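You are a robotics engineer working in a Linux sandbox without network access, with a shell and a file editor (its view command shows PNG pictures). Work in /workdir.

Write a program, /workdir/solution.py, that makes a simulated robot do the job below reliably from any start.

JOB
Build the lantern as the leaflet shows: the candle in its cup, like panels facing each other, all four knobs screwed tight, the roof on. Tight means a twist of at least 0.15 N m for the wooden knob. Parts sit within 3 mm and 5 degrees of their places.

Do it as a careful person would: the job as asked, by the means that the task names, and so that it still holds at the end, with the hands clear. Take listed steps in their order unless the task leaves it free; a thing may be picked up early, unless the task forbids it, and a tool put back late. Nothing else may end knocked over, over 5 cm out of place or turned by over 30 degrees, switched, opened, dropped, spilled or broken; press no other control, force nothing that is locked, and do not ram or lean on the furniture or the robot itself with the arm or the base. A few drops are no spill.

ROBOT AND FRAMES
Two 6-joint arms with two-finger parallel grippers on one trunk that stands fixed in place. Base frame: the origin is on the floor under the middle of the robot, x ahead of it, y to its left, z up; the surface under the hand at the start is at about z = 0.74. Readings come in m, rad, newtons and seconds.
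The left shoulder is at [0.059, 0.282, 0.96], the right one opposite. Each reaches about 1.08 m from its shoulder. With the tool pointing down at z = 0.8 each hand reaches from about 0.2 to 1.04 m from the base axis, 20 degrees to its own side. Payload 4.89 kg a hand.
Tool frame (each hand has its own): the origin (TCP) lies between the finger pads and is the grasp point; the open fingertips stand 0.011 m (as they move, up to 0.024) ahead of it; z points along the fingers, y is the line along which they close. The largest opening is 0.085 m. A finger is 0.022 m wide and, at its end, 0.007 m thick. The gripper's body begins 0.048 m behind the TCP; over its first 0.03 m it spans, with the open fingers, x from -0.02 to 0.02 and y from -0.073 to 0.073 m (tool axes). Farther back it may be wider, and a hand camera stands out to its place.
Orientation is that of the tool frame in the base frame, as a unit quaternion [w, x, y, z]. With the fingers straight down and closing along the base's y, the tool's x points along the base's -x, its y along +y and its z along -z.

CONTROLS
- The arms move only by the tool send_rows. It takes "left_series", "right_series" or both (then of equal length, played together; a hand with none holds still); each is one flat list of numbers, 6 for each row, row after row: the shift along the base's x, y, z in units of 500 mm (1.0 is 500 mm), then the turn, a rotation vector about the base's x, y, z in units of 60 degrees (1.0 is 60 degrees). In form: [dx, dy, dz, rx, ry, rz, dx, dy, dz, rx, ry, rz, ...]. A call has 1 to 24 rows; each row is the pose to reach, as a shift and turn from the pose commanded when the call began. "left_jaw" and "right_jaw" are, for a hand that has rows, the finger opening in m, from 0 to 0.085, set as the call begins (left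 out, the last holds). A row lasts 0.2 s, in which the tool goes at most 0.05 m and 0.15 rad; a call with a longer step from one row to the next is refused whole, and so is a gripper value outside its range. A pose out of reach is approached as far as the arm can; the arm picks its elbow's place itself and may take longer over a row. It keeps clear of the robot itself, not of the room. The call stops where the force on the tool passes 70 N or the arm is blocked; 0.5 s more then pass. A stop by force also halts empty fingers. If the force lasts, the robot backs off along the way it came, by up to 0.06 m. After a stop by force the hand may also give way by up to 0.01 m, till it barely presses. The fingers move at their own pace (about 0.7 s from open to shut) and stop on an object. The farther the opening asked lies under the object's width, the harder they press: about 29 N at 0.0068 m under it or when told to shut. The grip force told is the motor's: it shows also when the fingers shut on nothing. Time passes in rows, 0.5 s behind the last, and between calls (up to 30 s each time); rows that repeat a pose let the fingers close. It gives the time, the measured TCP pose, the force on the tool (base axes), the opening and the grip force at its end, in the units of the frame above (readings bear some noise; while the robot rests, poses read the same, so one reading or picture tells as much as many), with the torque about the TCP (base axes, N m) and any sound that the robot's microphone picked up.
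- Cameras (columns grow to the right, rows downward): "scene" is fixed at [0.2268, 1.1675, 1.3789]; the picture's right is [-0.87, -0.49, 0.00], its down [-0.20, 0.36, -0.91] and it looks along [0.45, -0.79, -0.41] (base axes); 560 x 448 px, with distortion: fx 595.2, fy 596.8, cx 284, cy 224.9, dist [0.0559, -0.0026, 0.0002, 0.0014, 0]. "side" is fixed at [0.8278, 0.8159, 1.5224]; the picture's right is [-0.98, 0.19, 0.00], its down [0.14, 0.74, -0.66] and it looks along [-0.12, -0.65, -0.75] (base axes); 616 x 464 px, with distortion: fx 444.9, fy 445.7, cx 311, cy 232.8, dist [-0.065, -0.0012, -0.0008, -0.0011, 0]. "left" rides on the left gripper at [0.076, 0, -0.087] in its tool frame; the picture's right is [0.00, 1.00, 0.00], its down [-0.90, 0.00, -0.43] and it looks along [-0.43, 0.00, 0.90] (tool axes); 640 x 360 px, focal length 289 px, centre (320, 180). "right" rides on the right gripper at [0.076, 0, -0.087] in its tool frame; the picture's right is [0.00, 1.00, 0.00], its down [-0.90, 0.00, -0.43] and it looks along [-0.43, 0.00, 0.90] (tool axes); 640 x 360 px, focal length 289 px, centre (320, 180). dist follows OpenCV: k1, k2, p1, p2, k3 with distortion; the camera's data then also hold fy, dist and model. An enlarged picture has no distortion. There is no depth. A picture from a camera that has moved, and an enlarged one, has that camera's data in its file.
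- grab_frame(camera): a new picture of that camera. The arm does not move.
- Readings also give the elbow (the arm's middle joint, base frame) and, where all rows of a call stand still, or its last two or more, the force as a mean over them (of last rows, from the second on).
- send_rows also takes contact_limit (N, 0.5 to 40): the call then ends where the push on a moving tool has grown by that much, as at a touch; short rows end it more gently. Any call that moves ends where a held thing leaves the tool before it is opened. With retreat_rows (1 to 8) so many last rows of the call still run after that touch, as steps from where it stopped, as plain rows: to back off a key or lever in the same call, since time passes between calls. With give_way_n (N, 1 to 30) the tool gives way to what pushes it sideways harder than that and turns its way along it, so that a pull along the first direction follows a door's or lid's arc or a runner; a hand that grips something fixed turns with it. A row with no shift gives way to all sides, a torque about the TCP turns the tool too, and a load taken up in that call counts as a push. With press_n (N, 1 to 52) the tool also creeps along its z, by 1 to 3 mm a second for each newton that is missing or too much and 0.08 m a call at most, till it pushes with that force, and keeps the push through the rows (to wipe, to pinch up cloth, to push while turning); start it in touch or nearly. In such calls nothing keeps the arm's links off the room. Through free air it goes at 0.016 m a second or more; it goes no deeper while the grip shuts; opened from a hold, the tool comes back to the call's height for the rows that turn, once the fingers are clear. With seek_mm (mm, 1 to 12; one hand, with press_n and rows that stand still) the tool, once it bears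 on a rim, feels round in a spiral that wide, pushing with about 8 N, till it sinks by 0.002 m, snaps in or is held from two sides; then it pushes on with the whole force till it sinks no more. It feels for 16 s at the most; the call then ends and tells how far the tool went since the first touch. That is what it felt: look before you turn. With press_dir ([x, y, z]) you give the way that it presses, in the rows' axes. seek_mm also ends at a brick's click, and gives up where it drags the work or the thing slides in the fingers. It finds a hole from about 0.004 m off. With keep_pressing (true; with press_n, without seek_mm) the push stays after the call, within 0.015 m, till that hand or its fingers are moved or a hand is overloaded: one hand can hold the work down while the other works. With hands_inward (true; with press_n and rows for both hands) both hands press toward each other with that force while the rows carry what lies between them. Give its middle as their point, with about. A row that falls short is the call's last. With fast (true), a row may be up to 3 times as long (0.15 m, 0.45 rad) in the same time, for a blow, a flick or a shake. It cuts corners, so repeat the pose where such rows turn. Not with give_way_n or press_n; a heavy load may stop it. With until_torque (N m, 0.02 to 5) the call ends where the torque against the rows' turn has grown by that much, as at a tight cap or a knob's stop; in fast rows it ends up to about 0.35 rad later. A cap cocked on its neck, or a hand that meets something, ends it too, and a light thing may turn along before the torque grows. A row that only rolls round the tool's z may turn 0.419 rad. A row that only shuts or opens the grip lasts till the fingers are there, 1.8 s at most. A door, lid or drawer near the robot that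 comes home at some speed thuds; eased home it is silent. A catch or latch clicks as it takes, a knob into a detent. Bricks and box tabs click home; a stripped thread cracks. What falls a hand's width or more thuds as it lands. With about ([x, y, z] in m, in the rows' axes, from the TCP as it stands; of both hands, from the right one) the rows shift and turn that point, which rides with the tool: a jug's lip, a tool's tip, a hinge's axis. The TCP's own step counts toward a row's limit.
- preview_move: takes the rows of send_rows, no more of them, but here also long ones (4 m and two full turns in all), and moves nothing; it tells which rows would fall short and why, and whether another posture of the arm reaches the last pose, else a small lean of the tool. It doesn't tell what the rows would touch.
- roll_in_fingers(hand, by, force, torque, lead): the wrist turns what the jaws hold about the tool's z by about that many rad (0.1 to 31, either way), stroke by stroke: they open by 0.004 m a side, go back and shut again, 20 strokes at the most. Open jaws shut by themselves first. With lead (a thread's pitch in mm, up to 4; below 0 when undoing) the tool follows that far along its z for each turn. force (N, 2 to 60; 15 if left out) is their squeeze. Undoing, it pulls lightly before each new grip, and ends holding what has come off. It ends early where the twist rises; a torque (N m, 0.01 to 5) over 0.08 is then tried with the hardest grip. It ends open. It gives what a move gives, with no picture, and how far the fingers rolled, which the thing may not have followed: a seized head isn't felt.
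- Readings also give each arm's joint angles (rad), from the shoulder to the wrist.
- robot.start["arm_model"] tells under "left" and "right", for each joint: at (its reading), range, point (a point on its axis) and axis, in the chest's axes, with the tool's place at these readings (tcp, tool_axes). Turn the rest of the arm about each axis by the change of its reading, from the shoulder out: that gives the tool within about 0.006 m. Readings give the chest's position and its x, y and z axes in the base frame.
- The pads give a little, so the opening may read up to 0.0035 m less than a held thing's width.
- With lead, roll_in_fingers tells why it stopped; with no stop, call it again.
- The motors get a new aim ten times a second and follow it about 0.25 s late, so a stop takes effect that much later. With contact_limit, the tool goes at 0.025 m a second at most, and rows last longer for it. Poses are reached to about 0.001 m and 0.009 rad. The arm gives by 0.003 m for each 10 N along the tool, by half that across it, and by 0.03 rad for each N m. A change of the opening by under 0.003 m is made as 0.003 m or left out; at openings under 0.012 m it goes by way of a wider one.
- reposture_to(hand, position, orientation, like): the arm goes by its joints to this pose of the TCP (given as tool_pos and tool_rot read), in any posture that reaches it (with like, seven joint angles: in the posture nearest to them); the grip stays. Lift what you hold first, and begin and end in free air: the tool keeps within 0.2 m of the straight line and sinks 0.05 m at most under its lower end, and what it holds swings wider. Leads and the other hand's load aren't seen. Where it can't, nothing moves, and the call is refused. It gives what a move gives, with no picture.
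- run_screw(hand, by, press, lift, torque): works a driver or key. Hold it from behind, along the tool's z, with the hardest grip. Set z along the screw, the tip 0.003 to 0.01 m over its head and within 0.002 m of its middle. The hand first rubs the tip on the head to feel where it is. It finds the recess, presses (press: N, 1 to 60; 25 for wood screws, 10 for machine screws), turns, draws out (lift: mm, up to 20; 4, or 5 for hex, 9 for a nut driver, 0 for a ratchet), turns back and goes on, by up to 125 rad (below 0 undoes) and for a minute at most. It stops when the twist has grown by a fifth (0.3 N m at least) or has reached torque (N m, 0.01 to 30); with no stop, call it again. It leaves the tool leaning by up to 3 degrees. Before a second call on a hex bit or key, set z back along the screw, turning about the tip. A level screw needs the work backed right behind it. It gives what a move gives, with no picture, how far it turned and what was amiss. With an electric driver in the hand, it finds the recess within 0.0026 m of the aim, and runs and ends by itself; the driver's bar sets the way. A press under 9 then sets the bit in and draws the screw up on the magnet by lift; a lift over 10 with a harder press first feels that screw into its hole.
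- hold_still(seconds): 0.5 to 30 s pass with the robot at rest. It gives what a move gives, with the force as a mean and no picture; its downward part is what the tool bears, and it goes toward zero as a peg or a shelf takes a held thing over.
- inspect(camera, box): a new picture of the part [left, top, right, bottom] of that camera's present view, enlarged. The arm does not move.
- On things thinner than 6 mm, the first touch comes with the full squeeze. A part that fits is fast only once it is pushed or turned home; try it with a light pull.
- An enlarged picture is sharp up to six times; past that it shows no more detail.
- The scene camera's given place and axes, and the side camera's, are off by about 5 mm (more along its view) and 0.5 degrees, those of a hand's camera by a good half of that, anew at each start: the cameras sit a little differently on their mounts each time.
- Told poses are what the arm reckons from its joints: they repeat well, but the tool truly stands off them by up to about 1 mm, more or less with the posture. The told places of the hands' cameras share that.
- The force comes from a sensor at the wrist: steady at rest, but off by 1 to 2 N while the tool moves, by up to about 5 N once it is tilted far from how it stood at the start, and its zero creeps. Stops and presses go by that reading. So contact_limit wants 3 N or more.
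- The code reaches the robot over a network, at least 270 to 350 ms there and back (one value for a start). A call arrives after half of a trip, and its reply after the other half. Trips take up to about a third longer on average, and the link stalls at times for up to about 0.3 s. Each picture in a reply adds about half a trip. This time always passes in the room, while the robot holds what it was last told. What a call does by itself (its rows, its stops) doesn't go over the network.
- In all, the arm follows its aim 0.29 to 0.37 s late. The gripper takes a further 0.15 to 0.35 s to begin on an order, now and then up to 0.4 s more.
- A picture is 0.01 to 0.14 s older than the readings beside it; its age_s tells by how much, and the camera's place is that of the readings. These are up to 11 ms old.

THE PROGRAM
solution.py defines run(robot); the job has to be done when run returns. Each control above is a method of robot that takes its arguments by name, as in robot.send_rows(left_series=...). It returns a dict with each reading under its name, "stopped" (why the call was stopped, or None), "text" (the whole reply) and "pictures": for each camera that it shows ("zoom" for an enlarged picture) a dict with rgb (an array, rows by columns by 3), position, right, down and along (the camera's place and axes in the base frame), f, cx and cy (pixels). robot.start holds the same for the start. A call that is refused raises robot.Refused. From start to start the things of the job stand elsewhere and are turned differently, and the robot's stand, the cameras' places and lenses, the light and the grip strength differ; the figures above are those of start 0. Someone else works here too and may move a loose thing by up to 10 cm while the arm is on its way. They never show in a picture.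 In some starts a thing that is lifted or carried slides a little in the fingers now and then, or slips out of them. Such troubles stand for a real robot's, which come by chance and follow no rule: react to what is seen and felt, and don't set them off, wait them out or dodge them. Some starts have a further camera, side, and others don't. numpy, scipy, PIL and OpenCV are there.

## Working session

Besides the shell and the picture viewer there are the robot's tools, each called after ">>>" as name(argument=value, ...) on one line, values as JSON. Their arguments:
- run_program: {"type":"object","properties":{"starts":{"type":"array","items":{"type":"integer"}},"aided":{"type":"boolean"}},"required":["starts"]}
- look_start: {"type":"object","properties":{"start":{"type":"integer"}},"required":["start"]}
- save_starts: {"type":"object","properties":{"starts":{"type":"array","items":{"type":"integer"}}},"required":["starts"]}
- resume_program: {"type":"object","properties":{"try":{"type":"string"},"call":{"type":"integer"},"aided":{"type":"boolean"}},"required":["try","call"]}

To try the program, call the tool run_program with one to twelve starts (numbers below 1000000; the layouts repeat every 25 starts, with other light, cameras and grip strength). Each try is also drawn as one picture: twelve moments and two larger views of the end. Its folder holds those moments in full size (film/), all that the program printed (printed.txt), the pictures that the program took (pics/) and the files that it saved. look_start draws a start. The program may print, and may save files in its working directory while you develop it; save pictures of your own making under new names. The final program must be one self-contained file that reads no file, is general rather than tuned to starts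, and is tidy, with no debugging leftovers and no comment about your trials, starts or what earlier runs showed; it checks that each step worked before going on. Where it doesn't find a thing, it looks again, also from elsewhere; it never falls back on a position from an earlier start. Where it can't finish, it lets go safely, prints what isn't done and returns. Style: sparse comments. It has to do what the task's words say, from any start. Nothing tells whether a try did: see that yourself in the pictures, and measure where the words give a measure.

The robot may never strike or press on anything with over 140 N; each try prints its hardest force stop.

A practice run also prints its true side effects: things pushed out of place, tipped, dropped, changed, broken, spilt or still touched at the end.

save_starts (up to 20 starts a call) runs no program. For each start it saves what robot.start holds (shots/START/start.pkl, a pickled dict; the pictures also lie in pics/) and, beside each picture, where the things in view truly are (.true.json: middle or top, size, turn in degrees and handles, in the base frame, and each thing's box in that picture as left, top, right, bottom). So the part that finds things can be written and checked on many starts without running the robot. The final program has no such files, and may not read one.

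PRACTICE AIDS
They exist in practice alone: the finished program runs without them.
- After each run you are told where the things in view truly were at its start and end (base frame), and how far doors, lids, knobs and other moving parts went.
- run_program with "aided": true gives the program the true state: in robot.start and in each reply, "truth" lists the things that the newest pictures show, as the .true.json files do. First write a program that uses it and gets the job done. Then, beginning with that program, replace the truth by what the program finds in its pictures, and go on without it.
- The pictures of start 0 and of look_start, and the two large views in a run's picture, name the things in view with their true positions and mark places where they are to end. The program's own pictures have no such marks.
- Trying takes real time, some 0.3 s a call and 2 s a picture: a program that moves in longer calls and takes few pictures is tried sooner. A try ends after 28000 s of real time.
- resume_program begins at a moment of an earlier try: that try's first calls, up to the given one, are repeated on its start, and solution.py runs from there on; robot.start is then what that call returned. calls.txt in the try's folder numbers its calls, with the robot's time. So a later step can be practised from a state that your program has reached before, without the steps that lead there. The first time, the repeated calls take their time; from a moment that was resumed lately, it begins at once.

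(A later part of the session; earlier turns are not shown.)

>>> run_program(starts=[107,108,109,110,111,112,113,114,115,116])

```text
start 107: the program ran to its end; ended at 2119 s after 622 calls; force stops 0; side effects: none; picture: runs/047_start107/film.png
truly, at the start (base frame, m): lantern base middle [0.873, -0.095, 0.815], turned -15.0 degrees; candle cup middle [0.72, -0.02, 0.749], turned -87.0 degrees; flameless candle middle [0.975, -0.241, 0.778], turned -65.0 degrees; corner post middle [0.74, 0.27, 0.795], turned -92.0 degrees; corner post middle [0.743, 0.223, 0.795], turned -100.0 degrees; corner post middle [0.909, 0.263, 0.795], turned -73.0 degrees; corner post middle [0.814, 0.328, 0.795], turned -114.0 degrees; arched panel middle [0.762, 0.115, 0.799], turned -90.0 degrees; crossed panel middle [0.804, 0.115, 0.799], turned -90.0 degrees; arched panel middle [0.846, 0.115, 0.799], turned -90.0 degrees; crossed panel middle [0.888, 0.115, 0.799], turned -90.0 degrees; top frame middle [0.844, -0.308, 0.746], turned -79.0 degrees; lantern roof middle [1.121, -0.459, 0.771], turned 147.0 degrees; wooden knob middle [0.672, -0.179, 0.753], turned 179.0 degrees; wooden knob middle [0.884, -0.443, 0.753], turned -56.0 degrees; wooden knob middle [0.649, -0.33, 0.753], turned 133.0 degrees
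truly, at the end (base frame, m): lantern base middle [0.695, -0.05, 0.815], turned -27.0 degrees; candle cup middle [0.695, -0.05, 0.771], turned -101.0 degrees; flameless candle middle [0.695, -0.051, 0.804], turned -47.0 degrees; corner post middle [0.622, -0.073, 0.817], turned -27.0 degrees; corner post middle [0.672, 0.024, 0.817], turned -117.0 degrees; corner post middle [0.719, -0.122, 0.817], turned -117.0 degrees; corner post middle [0.768, -0.026, 0.817], turned -116.0 degrees; arched panel middle [0.67, -0.097, 0.819], turned -27.0 degrees; crossed panel middle [0.647, -0.026, 0.819], turned 63.0 degrees; arched panel middle [0.72, -0.002, 0.819], turned -27.0 degrees; crossed panel middle [0.744, -0.075, 0.819], turned -117.0 degrees; top frame middle [0.695, -0.049, 0.878], turned 63.0 degrees; lantern roof middle [0.695, -0.05, 0.908], turned 152.0 degrees; wooden knob middle [0.623, -0.073, 0.897], turned -147.0 degrees; wooden knob middle [0.672, 0.023, 0.897], turned 32.0 degrees; wooden knob middle [0.768, -0.026, 0.897], turned -148.0 degrees
Setback: the cup slipped out of the fingers
Setback: the post slipped out of the fingers
Setback: the post slipped out of the fingers
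The lantern is built.

start 108: the program ran to its end; ended at 1615 s after 458 calls; force stops 0; side effects: none; picture: runs/047_start108/film.png
truly, at the start (base frame, m): lantern base middle [0.779, -0.054, 0.815], turned 147.0 degrees; candle cup middle [0.878, -0.597, 0.749], turned -118.0 degrees; flameless candle middle [0.642, -0.36, 0.778], turned 83.0 degrees; corner post middle [0.731, 0.212, 0.795], turned -103.0 degrees; corner post middle [0.743, 0.298, 0.795], turned -109.0 degrees; corner post middle [0.934, 0.253, 0.795], turned -66.0 degrees; corner post middle [0.876, 0.333, 0.795], turned -58.0 degrees; arched panel middle [0.762, 0.115, 0.799], turned -90.0 degrees; crossed panel middle [0.804, 0.115, 0.799], turned -90.0 degrees; arched panel middle [0.846, 0.115, 0.799], turned -90.0 degrees; crossed panel middle [0.888, 0.115, 0.799], turned -90.0 degrees; top frame middle [0.818, -0.273, 0.746], turned -95.0 degrees; lantern roof middle [0.73, -0.453, 0.771], turned 59.0 degrees; wooden knob middle [1.046, -0.291, 0.753], turned 0.0 degrees; wooden knob middle [0.915, -0.389, 0.753], turned 30.0 degrees; wooden knob middle [0.682, -0.264, 0.753], turned 1.0 degrees
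truly, at the end (base frame, m): lantern base middle [0.705, -0.059, 0.815], turned 143.0 degrees; candle cup middle [0.706, -0.06, 0.771], turned -95.0 degrees; flameless candle middle [0.707, -0.06, 0.804], turned 106.0 degrees; corner post middle [0.695, 0.016, 0.817], turned -127.0 degrees; corner post middle [0.63, -0.07, 0.817], turned -127.0 degrees; corner post middle [0.781, -0.049, 0.817], turned -127.0 degrees; corner post middle [0.716, -0.135, 0.817], turned -127.0 degrees; arched panel middle [0.673, -0.103, 0.819], turned -38.0 degrees; crossed panel middle [0.662, -0.027, 0.819], turned 53.0 degrees; arched panel middle [0.738, -0.017, 0.819], turned -37.0 degrees; crossed panel middle [0.748, -0.093, 0.819], turned -127.0 degrees; top frame middle [0.705, -0.059, 0.878], turned -37.0 degrees; lantern roof middle [0.706, -0.06, 0.908], turned 143.0 degrees; wooden knob middle [0.695, 0.016, 0.897], turned 65.0 degrees; wooden knob middle [0.629, -0.07, 0.897], turned 158.0 degrees; wooden knob middle [0.781, -0.049, 0.897], turned 114.0 degrees
The lantern is built.

start 109: the program ran to its end; ended at 1641 s after 459 calls; force stops 0; side effects: none; picture: runs/047_start109/film.png
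truly, at the start (base frame, m): lantern base middle [0.756, 0.032, 0.815], turned -131.0 degrees; candle cup middle [0.931, -0.086, 0.749], turned 158.0 degrees; flameless candle middle [0.675, -0.494, 0.778], turned -29.0 degrees; corner post middle [0.756, 0.339, 0.795], turned -71.0 degrees; corner post middle [0.917, 0.302, 0.795], turned -90.0 degrees; corner post middle [0.813, 0.36, 0.795], turned -122.0 degrees; corner post middle [0.959, 0.317, 0.795], turned -76.0 degrees; arched panel middle [0.762, 0.215, 0.799], turned -90.0 degrees; crossed panel middle [0.804, 0.215, 0.799], turned -90.0 degrees; arched panel middle [0.846, 0.215, 0.799], turned -90.0 degrees; crossed panel middle [0.888, 0.215, 0.799], turned -90.0 degrees; top frame middle [0.839, -0.259, 0.746], turned -50.0 degrees; lantern roof middle [0.876, -0.437, 0.771], turned 119.0 degrees; wooden knob middle [0.966, -0.482, 0.753], turned -89.0 degrees; wooden knob middle [0.635, -0.219, 0.753], turned -176.0 degrees; wooden knob middle [1.093, -0.292, 0.753], turned 77.0 degrees
truly, at the end (base frame, m): lantern base middle [0.724, 0.02, 0.815], turned -126.0 degrees; candle cup middle [0.725, 0.02, 0.771], turned 154.0 degrees; flameless candle middle [0.725, 0.02, 0.804], turned 10.0 degrees; corner post middle [0.736, -0.055, 0.817], turned -127.0 degrees; corner post middle [0.712, 0.096, 0.817], turned -126.0 degrees; corner post middle [0.648, 0.008, 0.817], turned -126.0 degrees; corner post middle [0.8, 0.032, 0.817], turned -126.0 degrees; arched panel middle [0.693, -0.023, 0.819], turned -36.0 degrees; crossed panel middle [0.681, 0.052, 0.819], turned 54.0 degrees; arched panel middle [0.756, 0.064, 0.819], turned -36.0 degrees; crossed panel middle [0.768, -0.012, 0.819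], turned -126.0 degrees; top frame middle [0.725, 0.02, 0.878], turned -36.0 degrees; lantern roof middle [0.725, 0.021, 0.908], turned -126.0 degrees; wooden knob middle [0.712, 0.096, 0.897], turned 21.0 degrees; wooden knob middle [0.736, -0.055, 0.897], turned -66.0 degrees; wooden knob middle [0.799, 0.032, 0.897], turned 56.0 degrees
The lantern is built.

start 110: the program ran to its end; ended at 1632 s after 462 calls; force stops 0; side effects: none; picture: runs/047_start110/film.png
truly, at the start (base frame, m): lantern base middle [0.697, -0.032, 0.815], turned 178.0 degrees; candle cup middle [0.669, -0.356, 0.749], turned 76.0 degrees; flameless candle middle [0.773, -0.372, 0.778], turned 58.0 degrees; corner post middle [0.731, 0.375, 0.795], turned -102.0 degrees; corner post middle [0.816, 0.362, 0.795], turned -81.0 degrees; corner post middle [0.888, 0.33, 0.795], turned -94.0 degrees; corner post middle [0.84, 0.425, 0.795], turned -48.0 degrees; arched panel middle [0.762, 0.215, 0.799], turned -90.0 degrees; crossed panel middle [0.804, 0.215, 0.799], turned -90.0 degrees; arched panel middle [0.846, 0.215, 0.799], turned -90.0 degrees; crossed panel middle [0.888, 0.215, 0.799], turned -90.0 degrees; top frame middle [0.911, -0.092, 0.746], turned 113.0 degrees; lantern roof middle [0.818, -0.498, 0.771], turned -88.0 degrees; wooden knob middle [0.933, -0.513, 0.753], turned -154.0 degrees; wooden knob middle [0.871, -0.412, 0.753], turned -81.0 degrees; wooden knob middle [0.73, -0.162, 0.753], turned -53.0 degrees
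truly, at the end (base frame, m): lantern base middle [0.697, -0.033, 0.815], turned 178.0 degrees; candle cup middle [0.697, -0.033, 0.771], turned 74.0 degrees; flameless candle middle [0.698, -0.033, 0.804], turned 87.0 degrees; corner post middle [0.752, 0.02, 0.817], turned -92.0 degrees; corner post middle [0.644, 0.023, 0.817], turned -92.0 degrees; corner post middle [0.749, -0.088, 0.817], turned -92.0 degrees; corner post middle [0.641, -0.085, 0.817], turned -92.0 degrees; arched panel middle [0.698, 0.021, 0.819], turned 178.0 degrees; crossed panel middle [0.642, -0.03, 0.819], turned 88.0 degrees; arched panel middle [0.695, -0.086, 0.819], turned 178.0 degrees; crossed panel middle [0.751, -0.033, 0.819], turned -92.0 degrees; top frame middle [0.697, -0.034, 0.878], turned 178.0 degrees; lantern roof middle [0.696, -0.033, 0.908], turned -92.0 degrees; wooden knob middle [0.753, 0.02, 0.897], turned 16.0 degrees; wooden knob middle [0.749, -0.088, 0.897], turned 13.0 degrees; wooden knob middle [0.645, 0.023, 0.897], turned 13.0 degrees
Setback: the knob slipped out of the fingers
The lantern is built.

start 111: the program ran to its end; ended at 2414 s after 833 calls; force stops 0; side effects: none; picture: runs/047_start111/film.png
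truly, at the start (base frame, m): lantern base middle [0.927, 0.02, 0.815], turned -76.0 degrees; candle cup middle [0.665, -0.333, 0.749], turned 140.0 degrees; flameless candle middle [0.769, -0.13, 0.778], turned -143.0 degrees; corner post middle [0.793, 0.352, 0.795], turned -74.0 degrees; corner post middle [0.923, 0.37, 0.795], turned -66.0 degrees; corner post middle [0.869, 0.346, 0.795], turned -115.0 degrees; corner post middle [0.825, 0.401, 0.795], turned -69.0 degrees; arched panel middle [0.762, 0.215, 0.799], turned -90.0 degrees; crossed panel middle [0.804, 0.215, 0.799], turned -90.0 degrees; arched panel middle [0.846, 0.215, 0.799], turned -90.0 degrees; crossed panel middle [0.888, 0.215, 0.799], turned -90.0 degrees; top frame middle [0.977, -0.3, 0.746], turned -6.0 degrees; lantern roof middle [0.971, -0.491, 0.771], turned 120.0 degrees; wooden knob middle [1.001, -0.164, 0.753], turned 79.0 degrees; wooden knob middle [0.879, -0.16, 0.753], turned -42.0 degrees; wooden knob middle [0.672, -0.114, 0.753], turned 173.0 degrees
truly, at the end (base frame, m): lantern base middle [0.711, 0.027, 0.815], turned -38.0 degrees; candle cup middle [0.711, 0.027, 0.771], turned 148.0 degrees; flameless candle middle [0.71, 0.027, 0.804], turned -121.0 degrees; corner post middle [0.721, -0.049, 0.817], turned -128.0 degrees; corner post middle [0.702, 0.103, 0.817], turned -127.0 degrees; corner post middle [0.787, 0.037, 0.817], turned -128.0 degrees; corner post middle [0.635, 0.017, 0.817], turned -128.0 degrees; arched panel middle [0.678, -0.015, 0.819], turned -37.0 degrees; crossed panel middle [0.668, 0.06, 0.819], turned 52.0 degrees; arched panel middle [0.745, 0.07, 0.819], turned -37.0 degrees; crossed panel middle [0.754, -0.006, 0.819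], turned -127.0 degrees; top frame middle [0.712, 0.027, 0.878], turned -38.0 degrees; lantern roof middle [0.711, 0.026, 0.908], turned 142.0 degrees; wooden knob middle [0.787, 0.037, 0.897], turned 156.0 degrees; wooden knob middle [0.636, 0.017, 0.897], turned 20.0 degrees; wooden knob middle [0.701, 0.102, 0.897], turned -67.0 degrees
Setback: the post does not go in
The lantern is built.

start 112: the program ran to its end; ended at 2235 s after 733 calls; force stops 0; side effects: none; picture: runs/047_start112/film.png
truly, at the start (base frame, m): lantern base middle [0.883, -0.054, 0.815], turned -74.0 degrees; candle cup middle [1.055, -0.376, 0.749], turned 50.0 degrees; flameless candle middle [0.834, -0.479, 0.778], turned 152.0 degrees; corner post middle [0.861, 0.284, 0.795], turned -75.0 degrees; corner post middle [0.766, 0.275, 0.795], turned -107.0 degrees; corner post middle [0.988, 0.311, 0.795], turned -84.0 degrees; corner post middle [0.86, 0.362, 0.795], turned -86.0 degrees; arched panel middle [0.812, 0.165, 0.799], turned -90.0 degrees; crossed panel middle [0.854, 0.165, 0.799], turned -90.0 degrees; arched panel middle [0.896, 0.165, 0.799], turned -90.0 degrees; crossed panel middle [0.938, 0.165, 0.799], turned -90.0 degrees; top frame middle [0.867, -0.253, 0.746], turned -85.0 degrees; lantern roof middle [0.963, -0.491, 0.771], turned -152.0 degrees; wooden knob middle [0.675, -0.266, 0.753], turned 28.0 degrees; wooden knob middle [0.7, -0.049, 0.753], turned 73.0 degrees; wooden knob middle [0.745, -0.257, 0.753], turned 169.0 degrees
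truly, at the end (base frame, m): lantern base middle [0.711, -0.016, 0.815], turned -92.0 degrees; candle cup middle [0.712, -0.016, 0.771], turned 64.0 degrees; flameless candle middle [0.713, -0.016, 0.804], turned -162.0 degrees; corner post middle [0.655, -0.068, 0.817], turned -92.0 degrees; corner post middle [0.767, 0.037, 0.817], turned -92.0 degrees; corner post middle [0.763, -0.071, 0.817], turned -92.0 degrees; corner post middle [0.658, 0.04, 0.817], turned -92.0 degrees; arched panel middle [0.713, 0.038, 0.819], turned 178.0 degrees; crossed panel middle [0.657, -0.013, 0.819], turned -92.0 degrees; arched panel middle [0.709, -0.069, 0.819], turned -2.0 degrees; crossed panel middle [0.765, -0.017, 0.819], turned -92.0 degrees; top frame middle [0.711, -0.016, 0.878], turned -92.0 degrees; lantern roof middle [0.711, -0.015, 0.908], turned 179.0 degrees; wooden knob middle [0.659, 0.04, 0.897], turned -122.0 degrees; wooden knob middle [0.767, 0.036, 0.897], turned -78.0 degrees; wooden knob middle [0.763, -0.071, 0.897], turned -124.0 degrees
Setback: the knob slipped out of the fingers
Setback: the post slipped out of the fingers
Setback: the arched panel slipped out of the fingers
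Setback: the crossed panel slipped out of the fingers
Setback: the knob slipped out of the fingers
The lantern is built.

start 113: the program ran to its end; ended at 1658 s after 491 calls; force stops 0; side effects: none; picture: runs/047_start113/film.png
truly, at the start (base frame, m): lantern base middle [0.688, 0.037, 0.815], turned 168.0 degrees; candle cup middle [0.688, -0.236, 0.749], turned 74.0 degrees; flameless candle middle [0.743, -0.145, 0.778], turned -115.0 degrees; corner post middle [0.701, 0.312, 0.795], turned -112.0 degrees; corner post middle [0.775, 0.315, 0.795], turned -55.0 degrees; corner post middle [0.89, 0.355, 0.795], turned -115.0 degrees; corner post middle [0.996, 0.333, 0.795], turned -83.0 degrees; arched panel middle [0.762, 0.215, 0.799], turned -90.0 degrees; crossed panel middle [0.804, 0.215, 0.799], turned -90.0 degrees; arched panel middle [0.846, 0.215, 0.799], turned -90.0 degrees; crossed panel middle [0.888, 0.215, 0.799], turned -90.0 degrees; top frame middle [0.894, 0.022, 0.746], turned 21.0 degrees; lantern roof middle [0.661, -0.38, 0.771], turned 7.0 degrees; wooden knob middle [0.961, -0.369, 0.753], turned -29.0 degrees; wooden knob middle [0.912, -0.21, 0.753], turned -69.0 degrees; wooden knob middle [0.756, -0.361, 0.753], turned 13.0 degrees
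truly, at the end (base frame, m): lantern base middle [0.685, 0.041, 0.815], turned 169.0 degrees; candle cup middle [0.685, 0.042, 0.771], turned 65.0 degrees; flameless candle middle [0.684, 0.042, 0.804], turned -95.0 degrees; corner post middle [0.748, 0.084, 0.817], turned -101.0 degrees; corner post middle [0.641, 0.104, 0.817], turned -101.0 degrees; corner post middle [0.728, -0.022, 0.817], turned -101.0 degrees; corner post middle [0.622, -0.002, 0.817], turned -101.0 degrees; arched panel middle [0.695, 0.095, 0.819], turned 169.0 degrees; crossed panel middle [0.632, 0.052, 0.819], turned 80.0 degrees; arched panel middle [0.675, -0.011, 0.819], turned -11.0 degrees; crossed panel middle [0.739, 0.032, 0.819], turned -101.0 degrees; top frame middle [0.684, 0.041, 0.878], turned -11.0 degrees; lantern roof middle [0.684, 0.042, 0.908], turned -11.0 degrees; wooden knob middle [0.728, -0.022, 0.897], turned 97.0 degrees; wooden knob middle [0.622, -0.002, 0.897], turned 49.0 degrees; wooden knob middle [0.642, 0.104, 0.897], turned 141.0 degrees
Setback: the candle is not where it was
The lantern is built.

start 114: the program ran to its end; ended at 1735 s after 479 calls; force stops 0; side effects: none; picture: runs/047_start114/film.png
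truly, at the start (base frame, m): lantern base middle [0.835, -0.017, 0.815], turned 89.0 degrees; candle cup middle [0.987, -0.021, 0.749], turned -25.0 degrees; flameless candle middle [0.671, -0.176, 0.778], turned -165.0 degrees; corner post middle [0.782, 0.271, 0.795], turned -76.0 degrees; corner post middle [0.935, 0.412, 0.795], turned -118.0 degrees; corner post middle [1.034, 0.316, 0.795], turned -84.0 degrees; corner post middle [0.837, 0.341, 0.795], turned -63.0 degrees; arched panel middle [0.812, 0.165, 0.799], turned -90.0 degrees; crossed panel middle [0.854, 0.165, 0.799], turned -90.0 degrees; arched panel middle [0.896, 0.165, 0.799], turned -90.0 degrees; crossed panel middle [0.938, 0.165, 0.799], turned -90.0 degrees; top frame middle [0.846, -0.216, 0.746], turned -80.0 degrees; lantern roof middle [1.104, -0.421, 0.771], turned -2.0 degrees; wooden knob middle [0.947, -0.479, 0.753], turned -29.0 degrees; wooden knob middle [0.743, -0.396, 0.753], turned -37.0 degrees; wooden knob middle [0.825, -0.449, 0.753], turned 83.0 degrees
truly, at the end (base frame, m): lantern base middle [0.723, 0.0, 0.815], turned 78.0 degrees; candle cup middle [0.723, -0.001, 0.771], turned -52.0 degrees; flameless candle middle [0.723, -0.001, 0.804], turned -156.0 degrees; corner post middle [0.788, 0.042, 0.817], turned -101.0 degrees; corner post middle [0.659, -0.042, 0.817], turned 167.0 degrees; corner post middle [0.765, -0.065, 0.817], turned -102.0 degrees; corner post middle [0.682, 0.063, 0.817], turned -101.0 degrees; arched panel middle [0.735, 0.053, 0.819], turned 169.0 degrees; crossed panel middle [0.671, 0.01, 0.819], turned 78.0 degrees; arched panel middle [0.712, -0.054, 0.819], turned -12.0 degrees; crossed panel middle [0.776, -0.012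, 0.819], turned -102.0 degrees; top frame middle [0.723, 0.0, 0.878], turned -101.0 degrees; lantern roof middle [0.723, -0.001, 0.908], turned -11.0 degrees; wooden knob middle [0.787, 0.042, 0.897], turned 91.0 degrees; wooden knob middle [0.681, 0.064, 0.897], turned 139.0 degrees; wooden knob middle [0.765, -0.064, 0.897], turned -177.0 degrees
Setback: the candle is not where it was
The lantern is built.

start 115: the program ran to its end; ended at 1864 s after 571 calls; force stops 0; side effects: none; picture: runs/047_start115/film.png
truly, at the start (base frame, m): lantern base middle [0.925, 0.001, 0.815], turned 175.0 degrees; candle cup middle [0.716, 0.102, 0.749], turned -79.0 degrees; flameless candle middle [0.72, -0.086, 0.778], turned -178.0 degrees; corner post middle [0.684, 0.272, 0.795], turned -125.0 degrees; corner post middle [0.911, 0.471, 0.795], turned -56.0 degrees; corner post middle [0.929, 0.335, 0.795], turned -67.0 degrees; corner post middle [0.856, 0.362, 0.795], turned -110.0 degrees; arched panel middle [0.762, 0.215, 0.799], turned -90.0 degrees; crossed panel middle [0.804, 0.215, 0.799], turned -90.0 degrees; arched panel middle [0.846, 0.215, 0.799], turned -90.0 degrees; crossed panel middle [0.888, 0.215, 0.799], turned -90.0 degrees; top frame middle [0.86, -0.189, 0.746], turned -99.0 degrees; lantern roof middle [0.831, -0.493, 0.771], turned 50.0 degrees; wooden knob middle [0.895, -0.337, 0.753], turned -90.0 degrees; wooden knob middle [0.831, -0.324, 0.753], turned 113.0 degrees; wooden knob middle [0.777, -0.357, 0.753], turned 158.0 degrees
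truly, at the end (base frame, m): lantern base middle [0.709, 0.055, 0.815], turned -169.0 degrees; candle cup middle [0.71, 0.055, 0.771], turned -94.0 degrees; flameless candle middle [0.71, 0.056, 0.804], turned -166.0 degrees; corner post middle [0.752, 0.119, 0.817], turned -80.0 degrees; corner post middle [0.772, 0.012, 0.817], turned -78.0 degrees; corner post middle [0.666, -0.008, 0.817], turned -79.0 degrees; corner post middle [0.646, 0.099, 0.817], turned -169.0 degrees; arched panel middle [0.699, 0.109, 0.819], turned -169.0 degrees; crossed panel middle [0.656, 0.045, 0.819], turned 101.0 degrees; arched panel middle [0.719, 0.002, 0.819], turned -169.0 degrees; crossed panel middle [0.761, 0.066, 0.819], turned -80.0 degrees; top frame middle [0.709, 0.056, 0.878], turned -79.0 degrees; lantern roof middle [0.709, 0.056, 0.908], turned 11.0 degrees; wooden knob middle [0.646, 0.098, 0.897], turned 25.0 degrees; wooden knob middle [0.666, -0.008, 0.897], turned -156.0 degrees; wooden knob middle [0.772, 0.012, 0.897], turned -110.0 degrees
Setback: the post slipped out of the fingers
Setback: the roof slipped out of the fingers
The lantern is built.

start 116: the program ran to its end; ended at 1688 s after 490 calls; force stops 0; side effects: none; picture: runs/047_start116/film.png
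truly, at the start (base frame, m): lantern base middle [0.896, 0.128, 0.815], turned -149.0 degrees; candle cup middle [0.692, 0.177, 0.749], turned -15.0 degrees; flameless candle middle [0.727, -0.041, 0.778], turned -164.0 degrees; corner post middle [0.689, 0.372, 0.795], turned -113.0 degrees; corner post middle [0.719, 0.54, 0.795], turned -76.0 degrees; corner post middle [0.977, 0.309, 0.795], turned -93.0 degrees; corner post middle [0.986, 0.436, 0.795], turned -121.0 degrees; arched panel middle [0.762, 0.315, 0.799], turned -90.0 degrees; crossed panel middle [0.804, 0.315, 0.799], turned -90.0 degrees; arched panel middle [0.846, 0.315, 0.799], turned -90.0 degrees; crossed panel middle [0.888, 0.315, 0.799], turned -90.0 degrees; top frame middle [0.682, -0.327, 0.746], turned 82.0 degrees; lantern roof middle [0.877, -0.423, 0.771], turned -81.0 degrees; wooden knob middle [0.91, -0.115, 0.753], turned 149.0 degrees; wooden knob middle [0.733, 0.024, 0.753], turned -160.0 degrees; wooden knob middle [0.743, -0.203, 0.753], turned 130.0 degrees
truly, at the end (base frame, m): lantern base middle [0.74, 0.038, 0.815], turned -147.0 degrees; candle cup middle [0.74, 0.038, 0.771], turned -42.0 degrees; flameless candle middle [0.74, 0.037, 0.804], turned -161.0 degrees; corner post middle [0.724, -0.037, 0.817], turned -147.0 degrees; corner post middle [0.664, 0.053, 0.817], turned -147.0 degrees; corner post middle [0.814, 0.022, 0.817], turned -146.0 degrees; corner post middle [0.755, 0.113, 0.817], turned -147.0 degrees; arched panel middle [0.695, 0.008, 0.819], turned -57.0 degrees; crossed panel middle [0.709, 0.082, 0.819], turned 33.0 degrees; arched panel middle [0.784, 0.068, 0.819], turned -57.0 degrees; crossed panel middle [0.769, -0.008,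 0.819], turned -146.0 degrees; top frame middle [0.739, 0.037, 0.878], turned 123.0 degrees; lantern roof middle [0.739, 0.036, 0.908], turned -57.0 degrees; wooden knob middle [0.755, 0.112, 0.897], turned -135.0 degrees; wooden knob middle [0.724, -0.037, 0.897], turned -89.0 degrees; wooden knob middle [0.665, 0.053, 0.897], turned -133.0 degrees
The lantern is built.
```

```bash
cd /workdir && for d in runs/047_*/; do echo == $d; grep -B3 -A3 "sought" $d/log.txt | grep -E "lowered|sought|roll |press_n" | cut -c1-250; done; grep -c . runs/047_start111/log.txt; grep -n "=====\|Setback\|probe\|Trouble" runs/047_start111/log.txt | head -90
```

```text
== runs/047_start107/
== runs/047_start108/
== runs/047_start109/
#363   lowered <-0.10 -0.26 3.32|1.38 -0.07 0.02>
#364 R (648.8 6.8 918.8|-171.7 t0.9) w24.7 F[-1.6, -1.6, 1.0] T[0.07, 0.02, 0.02] STOP[stopped in row 2 (right hand): it sank and bears again, or is held from two sides; the commanded pose is now the measured one] rows 2 {'press_n': 8, 'seek_mm': 4} 
#364   sought <-4.81 -1.59 1.23|1.95 -0.03 -0.32>
#365 R (647.9 7.4 917.8|155.0 t1.4) w38.4 F[0.2, 0.6, 0.2] T[-0.06, 0.03, 0.0] roll [-0.0009  0.0001  0.0336]
== runs/047_start110/
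== runs/047_start111/
#765   lowered <-1.24 -0.03 2.56|0.27 -0.01 -0.18>
#766 R (636.0 16.6 919.4|-175.2 t1.3) w24.8 F[0.2, 1.8, -0.6] T[-0.09, 0.12, 0.06] STOP[stopped in row 2 (right hand): it sank and bears again, or is held from two sides; the commanded pose is now the measured one] rows 2 {'press_n': 8, 'seek_mm': 4}
#766   sought <-4.32 -3.49 2.16|0.76 -0.90 -0.18>
#767 R (635.5 17.0 918.5|151.6 t1.9) w38.2 F[0.8, -0.4, 0.6] T[0.05, 0.14, 0.05] roll [-0.0004  0.0001  0.0346]
== runs/047_start112/
== runs/047_start113/
#383   lowered <-0.55 -0.00 1.04|-0.11 0.33 -0.31>
#384 R (641.6 103.0 919.2|-147.2 t0.4) w24.8 F[-6.2, -1.5, 2.2] T[0.0, -0.09, -0.04] STOP[stopped in row 2 (right hand): it sank and bears again, or is held from two sides; the commanded pose is now the measured one] rows 2 {'press_n': 8, 'seek_mm': 
#384   sought <-4.18 1.45 0.84|0.42 -0.23 -0.78>
#385 R (642.0 103.4 917.7|179.8 t1.2) w37.9 F[-0.3, -0.5, 0.9] T[0.07, -0.04, -0.01] roll [0.0003 0.0002 0.0329]
#410   lowered <0.33 -0.55 1.79|-0.33 0.02 -0.24>
#411 R (747.2 83.5 919.0|-145.7 t0.7) w24.8 F[0.8, 0.1, 0.9] T[0.01, 0.06, 0.0] STOP[stopped in row 2 (right hand): it sank and bears again, or is held from two sides; the commanded pose is now the measured one] rows 2 {'press_n': 8, 'seek_mm': 4} (7
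#411   sought <0.10 -0.70 0.90|0.20 -0.54 -0.24>
#412 R (749.4 84.3 917.8|-179.1 t1.0) w37.9 F[-0.1, 0.4, 1.0] T[-0.07, -0.03, 0.01] roll [0.0018 0.0005 0.0328]
== runs/047_start114/
== runs/047_start115/
== runs/047_start116/
1354
110:#73 ===== cup cpu 38 rss 198
131:#88   probe [0. 0. 0.] below rim 3.5 ok
136:#92 ===== candle cpu 40 rss 300
153:#104   probe [0. 0. 0.] below rim 11.1 ok
161:#109 ===== post cpu 41 rss 300
181:#124   probe [0. 0. 0.] below rim 12.0 ok
186:#126   probe [0. 0. 0.] below rim 3.8 ok
191:#130 ===== post cpu 43 rss 300
209:#143   probe [0. 0. 0.] below rim 10.6 ok
214:#145   probe [0. 0. 0.] below rim 3.7 ok
219:#149 ===== post cpu 45 rss 300
238:#163   probe [0. 0. 0.] below rim 10.7 ok
243:#165   probe [0. 0. 0.] below rim 2.0 no
249:#168   probe [-1.  0.  0.] below rim -0.8 no
255:#171   probe [ 0. -1.  0.] below rim -0.3 no
261:#174   probe [0. 1. 0.] below rim 2.0 no
267:#177   probe [1. 0. 0.] below rim 2.0 no
273:#180   probe [-1. -1.  0.] below rim 2.0 no
279:#183   probe [-1.  1.  0.] below rim -0.6 no
285:#186   probe [ 1. -1.  0.] below rim 1.9 no
291:#189   probe [1. 1. 0.] below rim 2.1 no
297:#192   probe [-2.  0.  0.] below rim 2.2 no
303:#195   probe [ 0. -2.  0.] below rim -0.7 no
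309:#198   probe [0. 2. 0.] below rim 2.0 no
315:#201   probe [2. 0. 0.] below rim 1.9 no
326:#209   probe [0. 0. 0.] below rim 11.3 ok
331:#211   probe [0. 0. 0.] below rim 2.2 no
337:#214   probe [-1.  0.  0.] below rim 2.1 no
343:#217   probe [ 0. -1.  0.] below rim 2.2 no
349:#220   probe [0. 1. 0.] below rim 2.2 no
355:#223   probe [1. 0. 0.] below rim 2.2 no
361:#226   probe [-1. -1.  0.] below rim 2.0 no
367:#229   probe [-1.  1.  0.] below rim -0.7 no
373:#232   probe [ 1. -1.  0.] below rim 2.1 no
379:#235   probe [1. 1. 0.] below rim 2.0 no
385:#238   probe [-2.  0.  0.] below rim -0.5 no
391:#241   probe [ 0. -2.  0.] below rim -0.8 no
397:#244   probe [0. 2. 0.] below rim -2.5 no
403:#247   probe [0. 0. 0.] below rim -0.6 no
413:#254   probe [0. 0. 0.] below rim 11.9 ok
418:#256   probe [0. 0. 0.] below rim 1.7 no
424:#259   probe [-1.  0.  0.] below rim 1.9 no
430:#262   probe [ 0. -1.  0.] below rim 1.9 no
436:#265   probe [0. 1. 0.] below rim 1.8 no
442:#268   probe [1. 0. 0.] below rim 1.7 no
448:#271   probe [-1. -1.  0.] below rim 1.8 no
454:#274   probe [-1.  1.  0.] below rim 1.7 no
460:#277   probe [ 1. -1.  0.] below rim 1.9 no
466:#280   probe [1. 1. 0.] below rim 1.8 no
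472:#283   probe [-2.  0.  0.] below rim -1.0 no
478:#286   probe [ 0. -2.  0.] below rim 1.8 no
484:#289   probe [0. 2. 0.] below rim 1.8 no
490:#292   probe [2. 0. 0.] below rim 1.9 no
502:#301   probe [0. 0. 0.] below rim 10.8 ok
507:#303   probe [0. 0. 0.] below rim 1.7 no
513:#306   probe [-1.  0.  0.] below rim 1.9 no
519:#309   probe [ 0. -1.  0.] below rim 1.9 no
525:#312   probe [0. 1. 0.] below rim 1.8 no
531:#315   probe [1. 0. 0.] below rim 1.8 no
537:#318   probe [-1. -1.  0.] below rim 1.9 no
543:#321   probe [-1.  1.  0.] below rim -0.7 no
549:#324   probe [ 1. -1.  0.] below rim 1.6 no
555:#327   probe [1. 1. 0.] below rim 1.6 no
561:#330   probe [-2.  0.  0.] below rim 1.8 no
567:#333   probe [ 0. -2.  0.] below rim -1.0 no
573:#336   probe [0. 2. 0.] below rim -0.8 no
579:#339   probe [2. 0. 0.] below rim 1.8 no
591:#348   probe [0. 0. 0.] below rim 10.9 ok
596:#350   probe [0. 0. 0.] below rim 1.9 no
602:#353   probe [-1.  0.  0.] below rim 2.1 no
608:#356   probe [ 0. -1.  0.] below rim 2.1 no
614:#359   probe [0. 1. 0.] below rim 2.0 no
620:#362   probe [1. 0. 0.] below rim 2.2 no
626:#365   probe [-1. -1.  0.] below rim 2.1 no
632:#368   probe [-1.  1.  0.] below rim 2.0 no
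638:#371   probe [ 1. -1.  0.] below rim 2.0 no
644:#374   probe [1. 1. 0.] below rim 2.2 no
650:#377   probe [-2.  0.  0.] below rim -0.6 no
656:#380   probe [ 0. -2.  0.] below rim 2.0 no
662:#383   probe [0. 2. 0.] below rim -0.4 no
668:#386   probe [2. 0. 0.] below rim 2.1 no
679:#394   probe [0. 0. 0.] below rim 11.2 ok
684:#396   probe [0. 0. 0.] below rim 2.1 no
690:#399   probe [-1.  0.  0.] below rim 2.2 no
696:#402   probe [ 0. -1.  0.] below rim 2.1 no
702:#405   probe [0. 1. 0.] below rim 2.0 no
708:#408   probe [1. 0. 0.] below rim 2.1 no
714:#411   probe [-1. -1.  0.] below rim 1.9 no
720:#414   probe [-1.  1.  0.] below rim 2.0 no
726:#417   probe [ 1. -1.  0.] below rim 2.0 no
```

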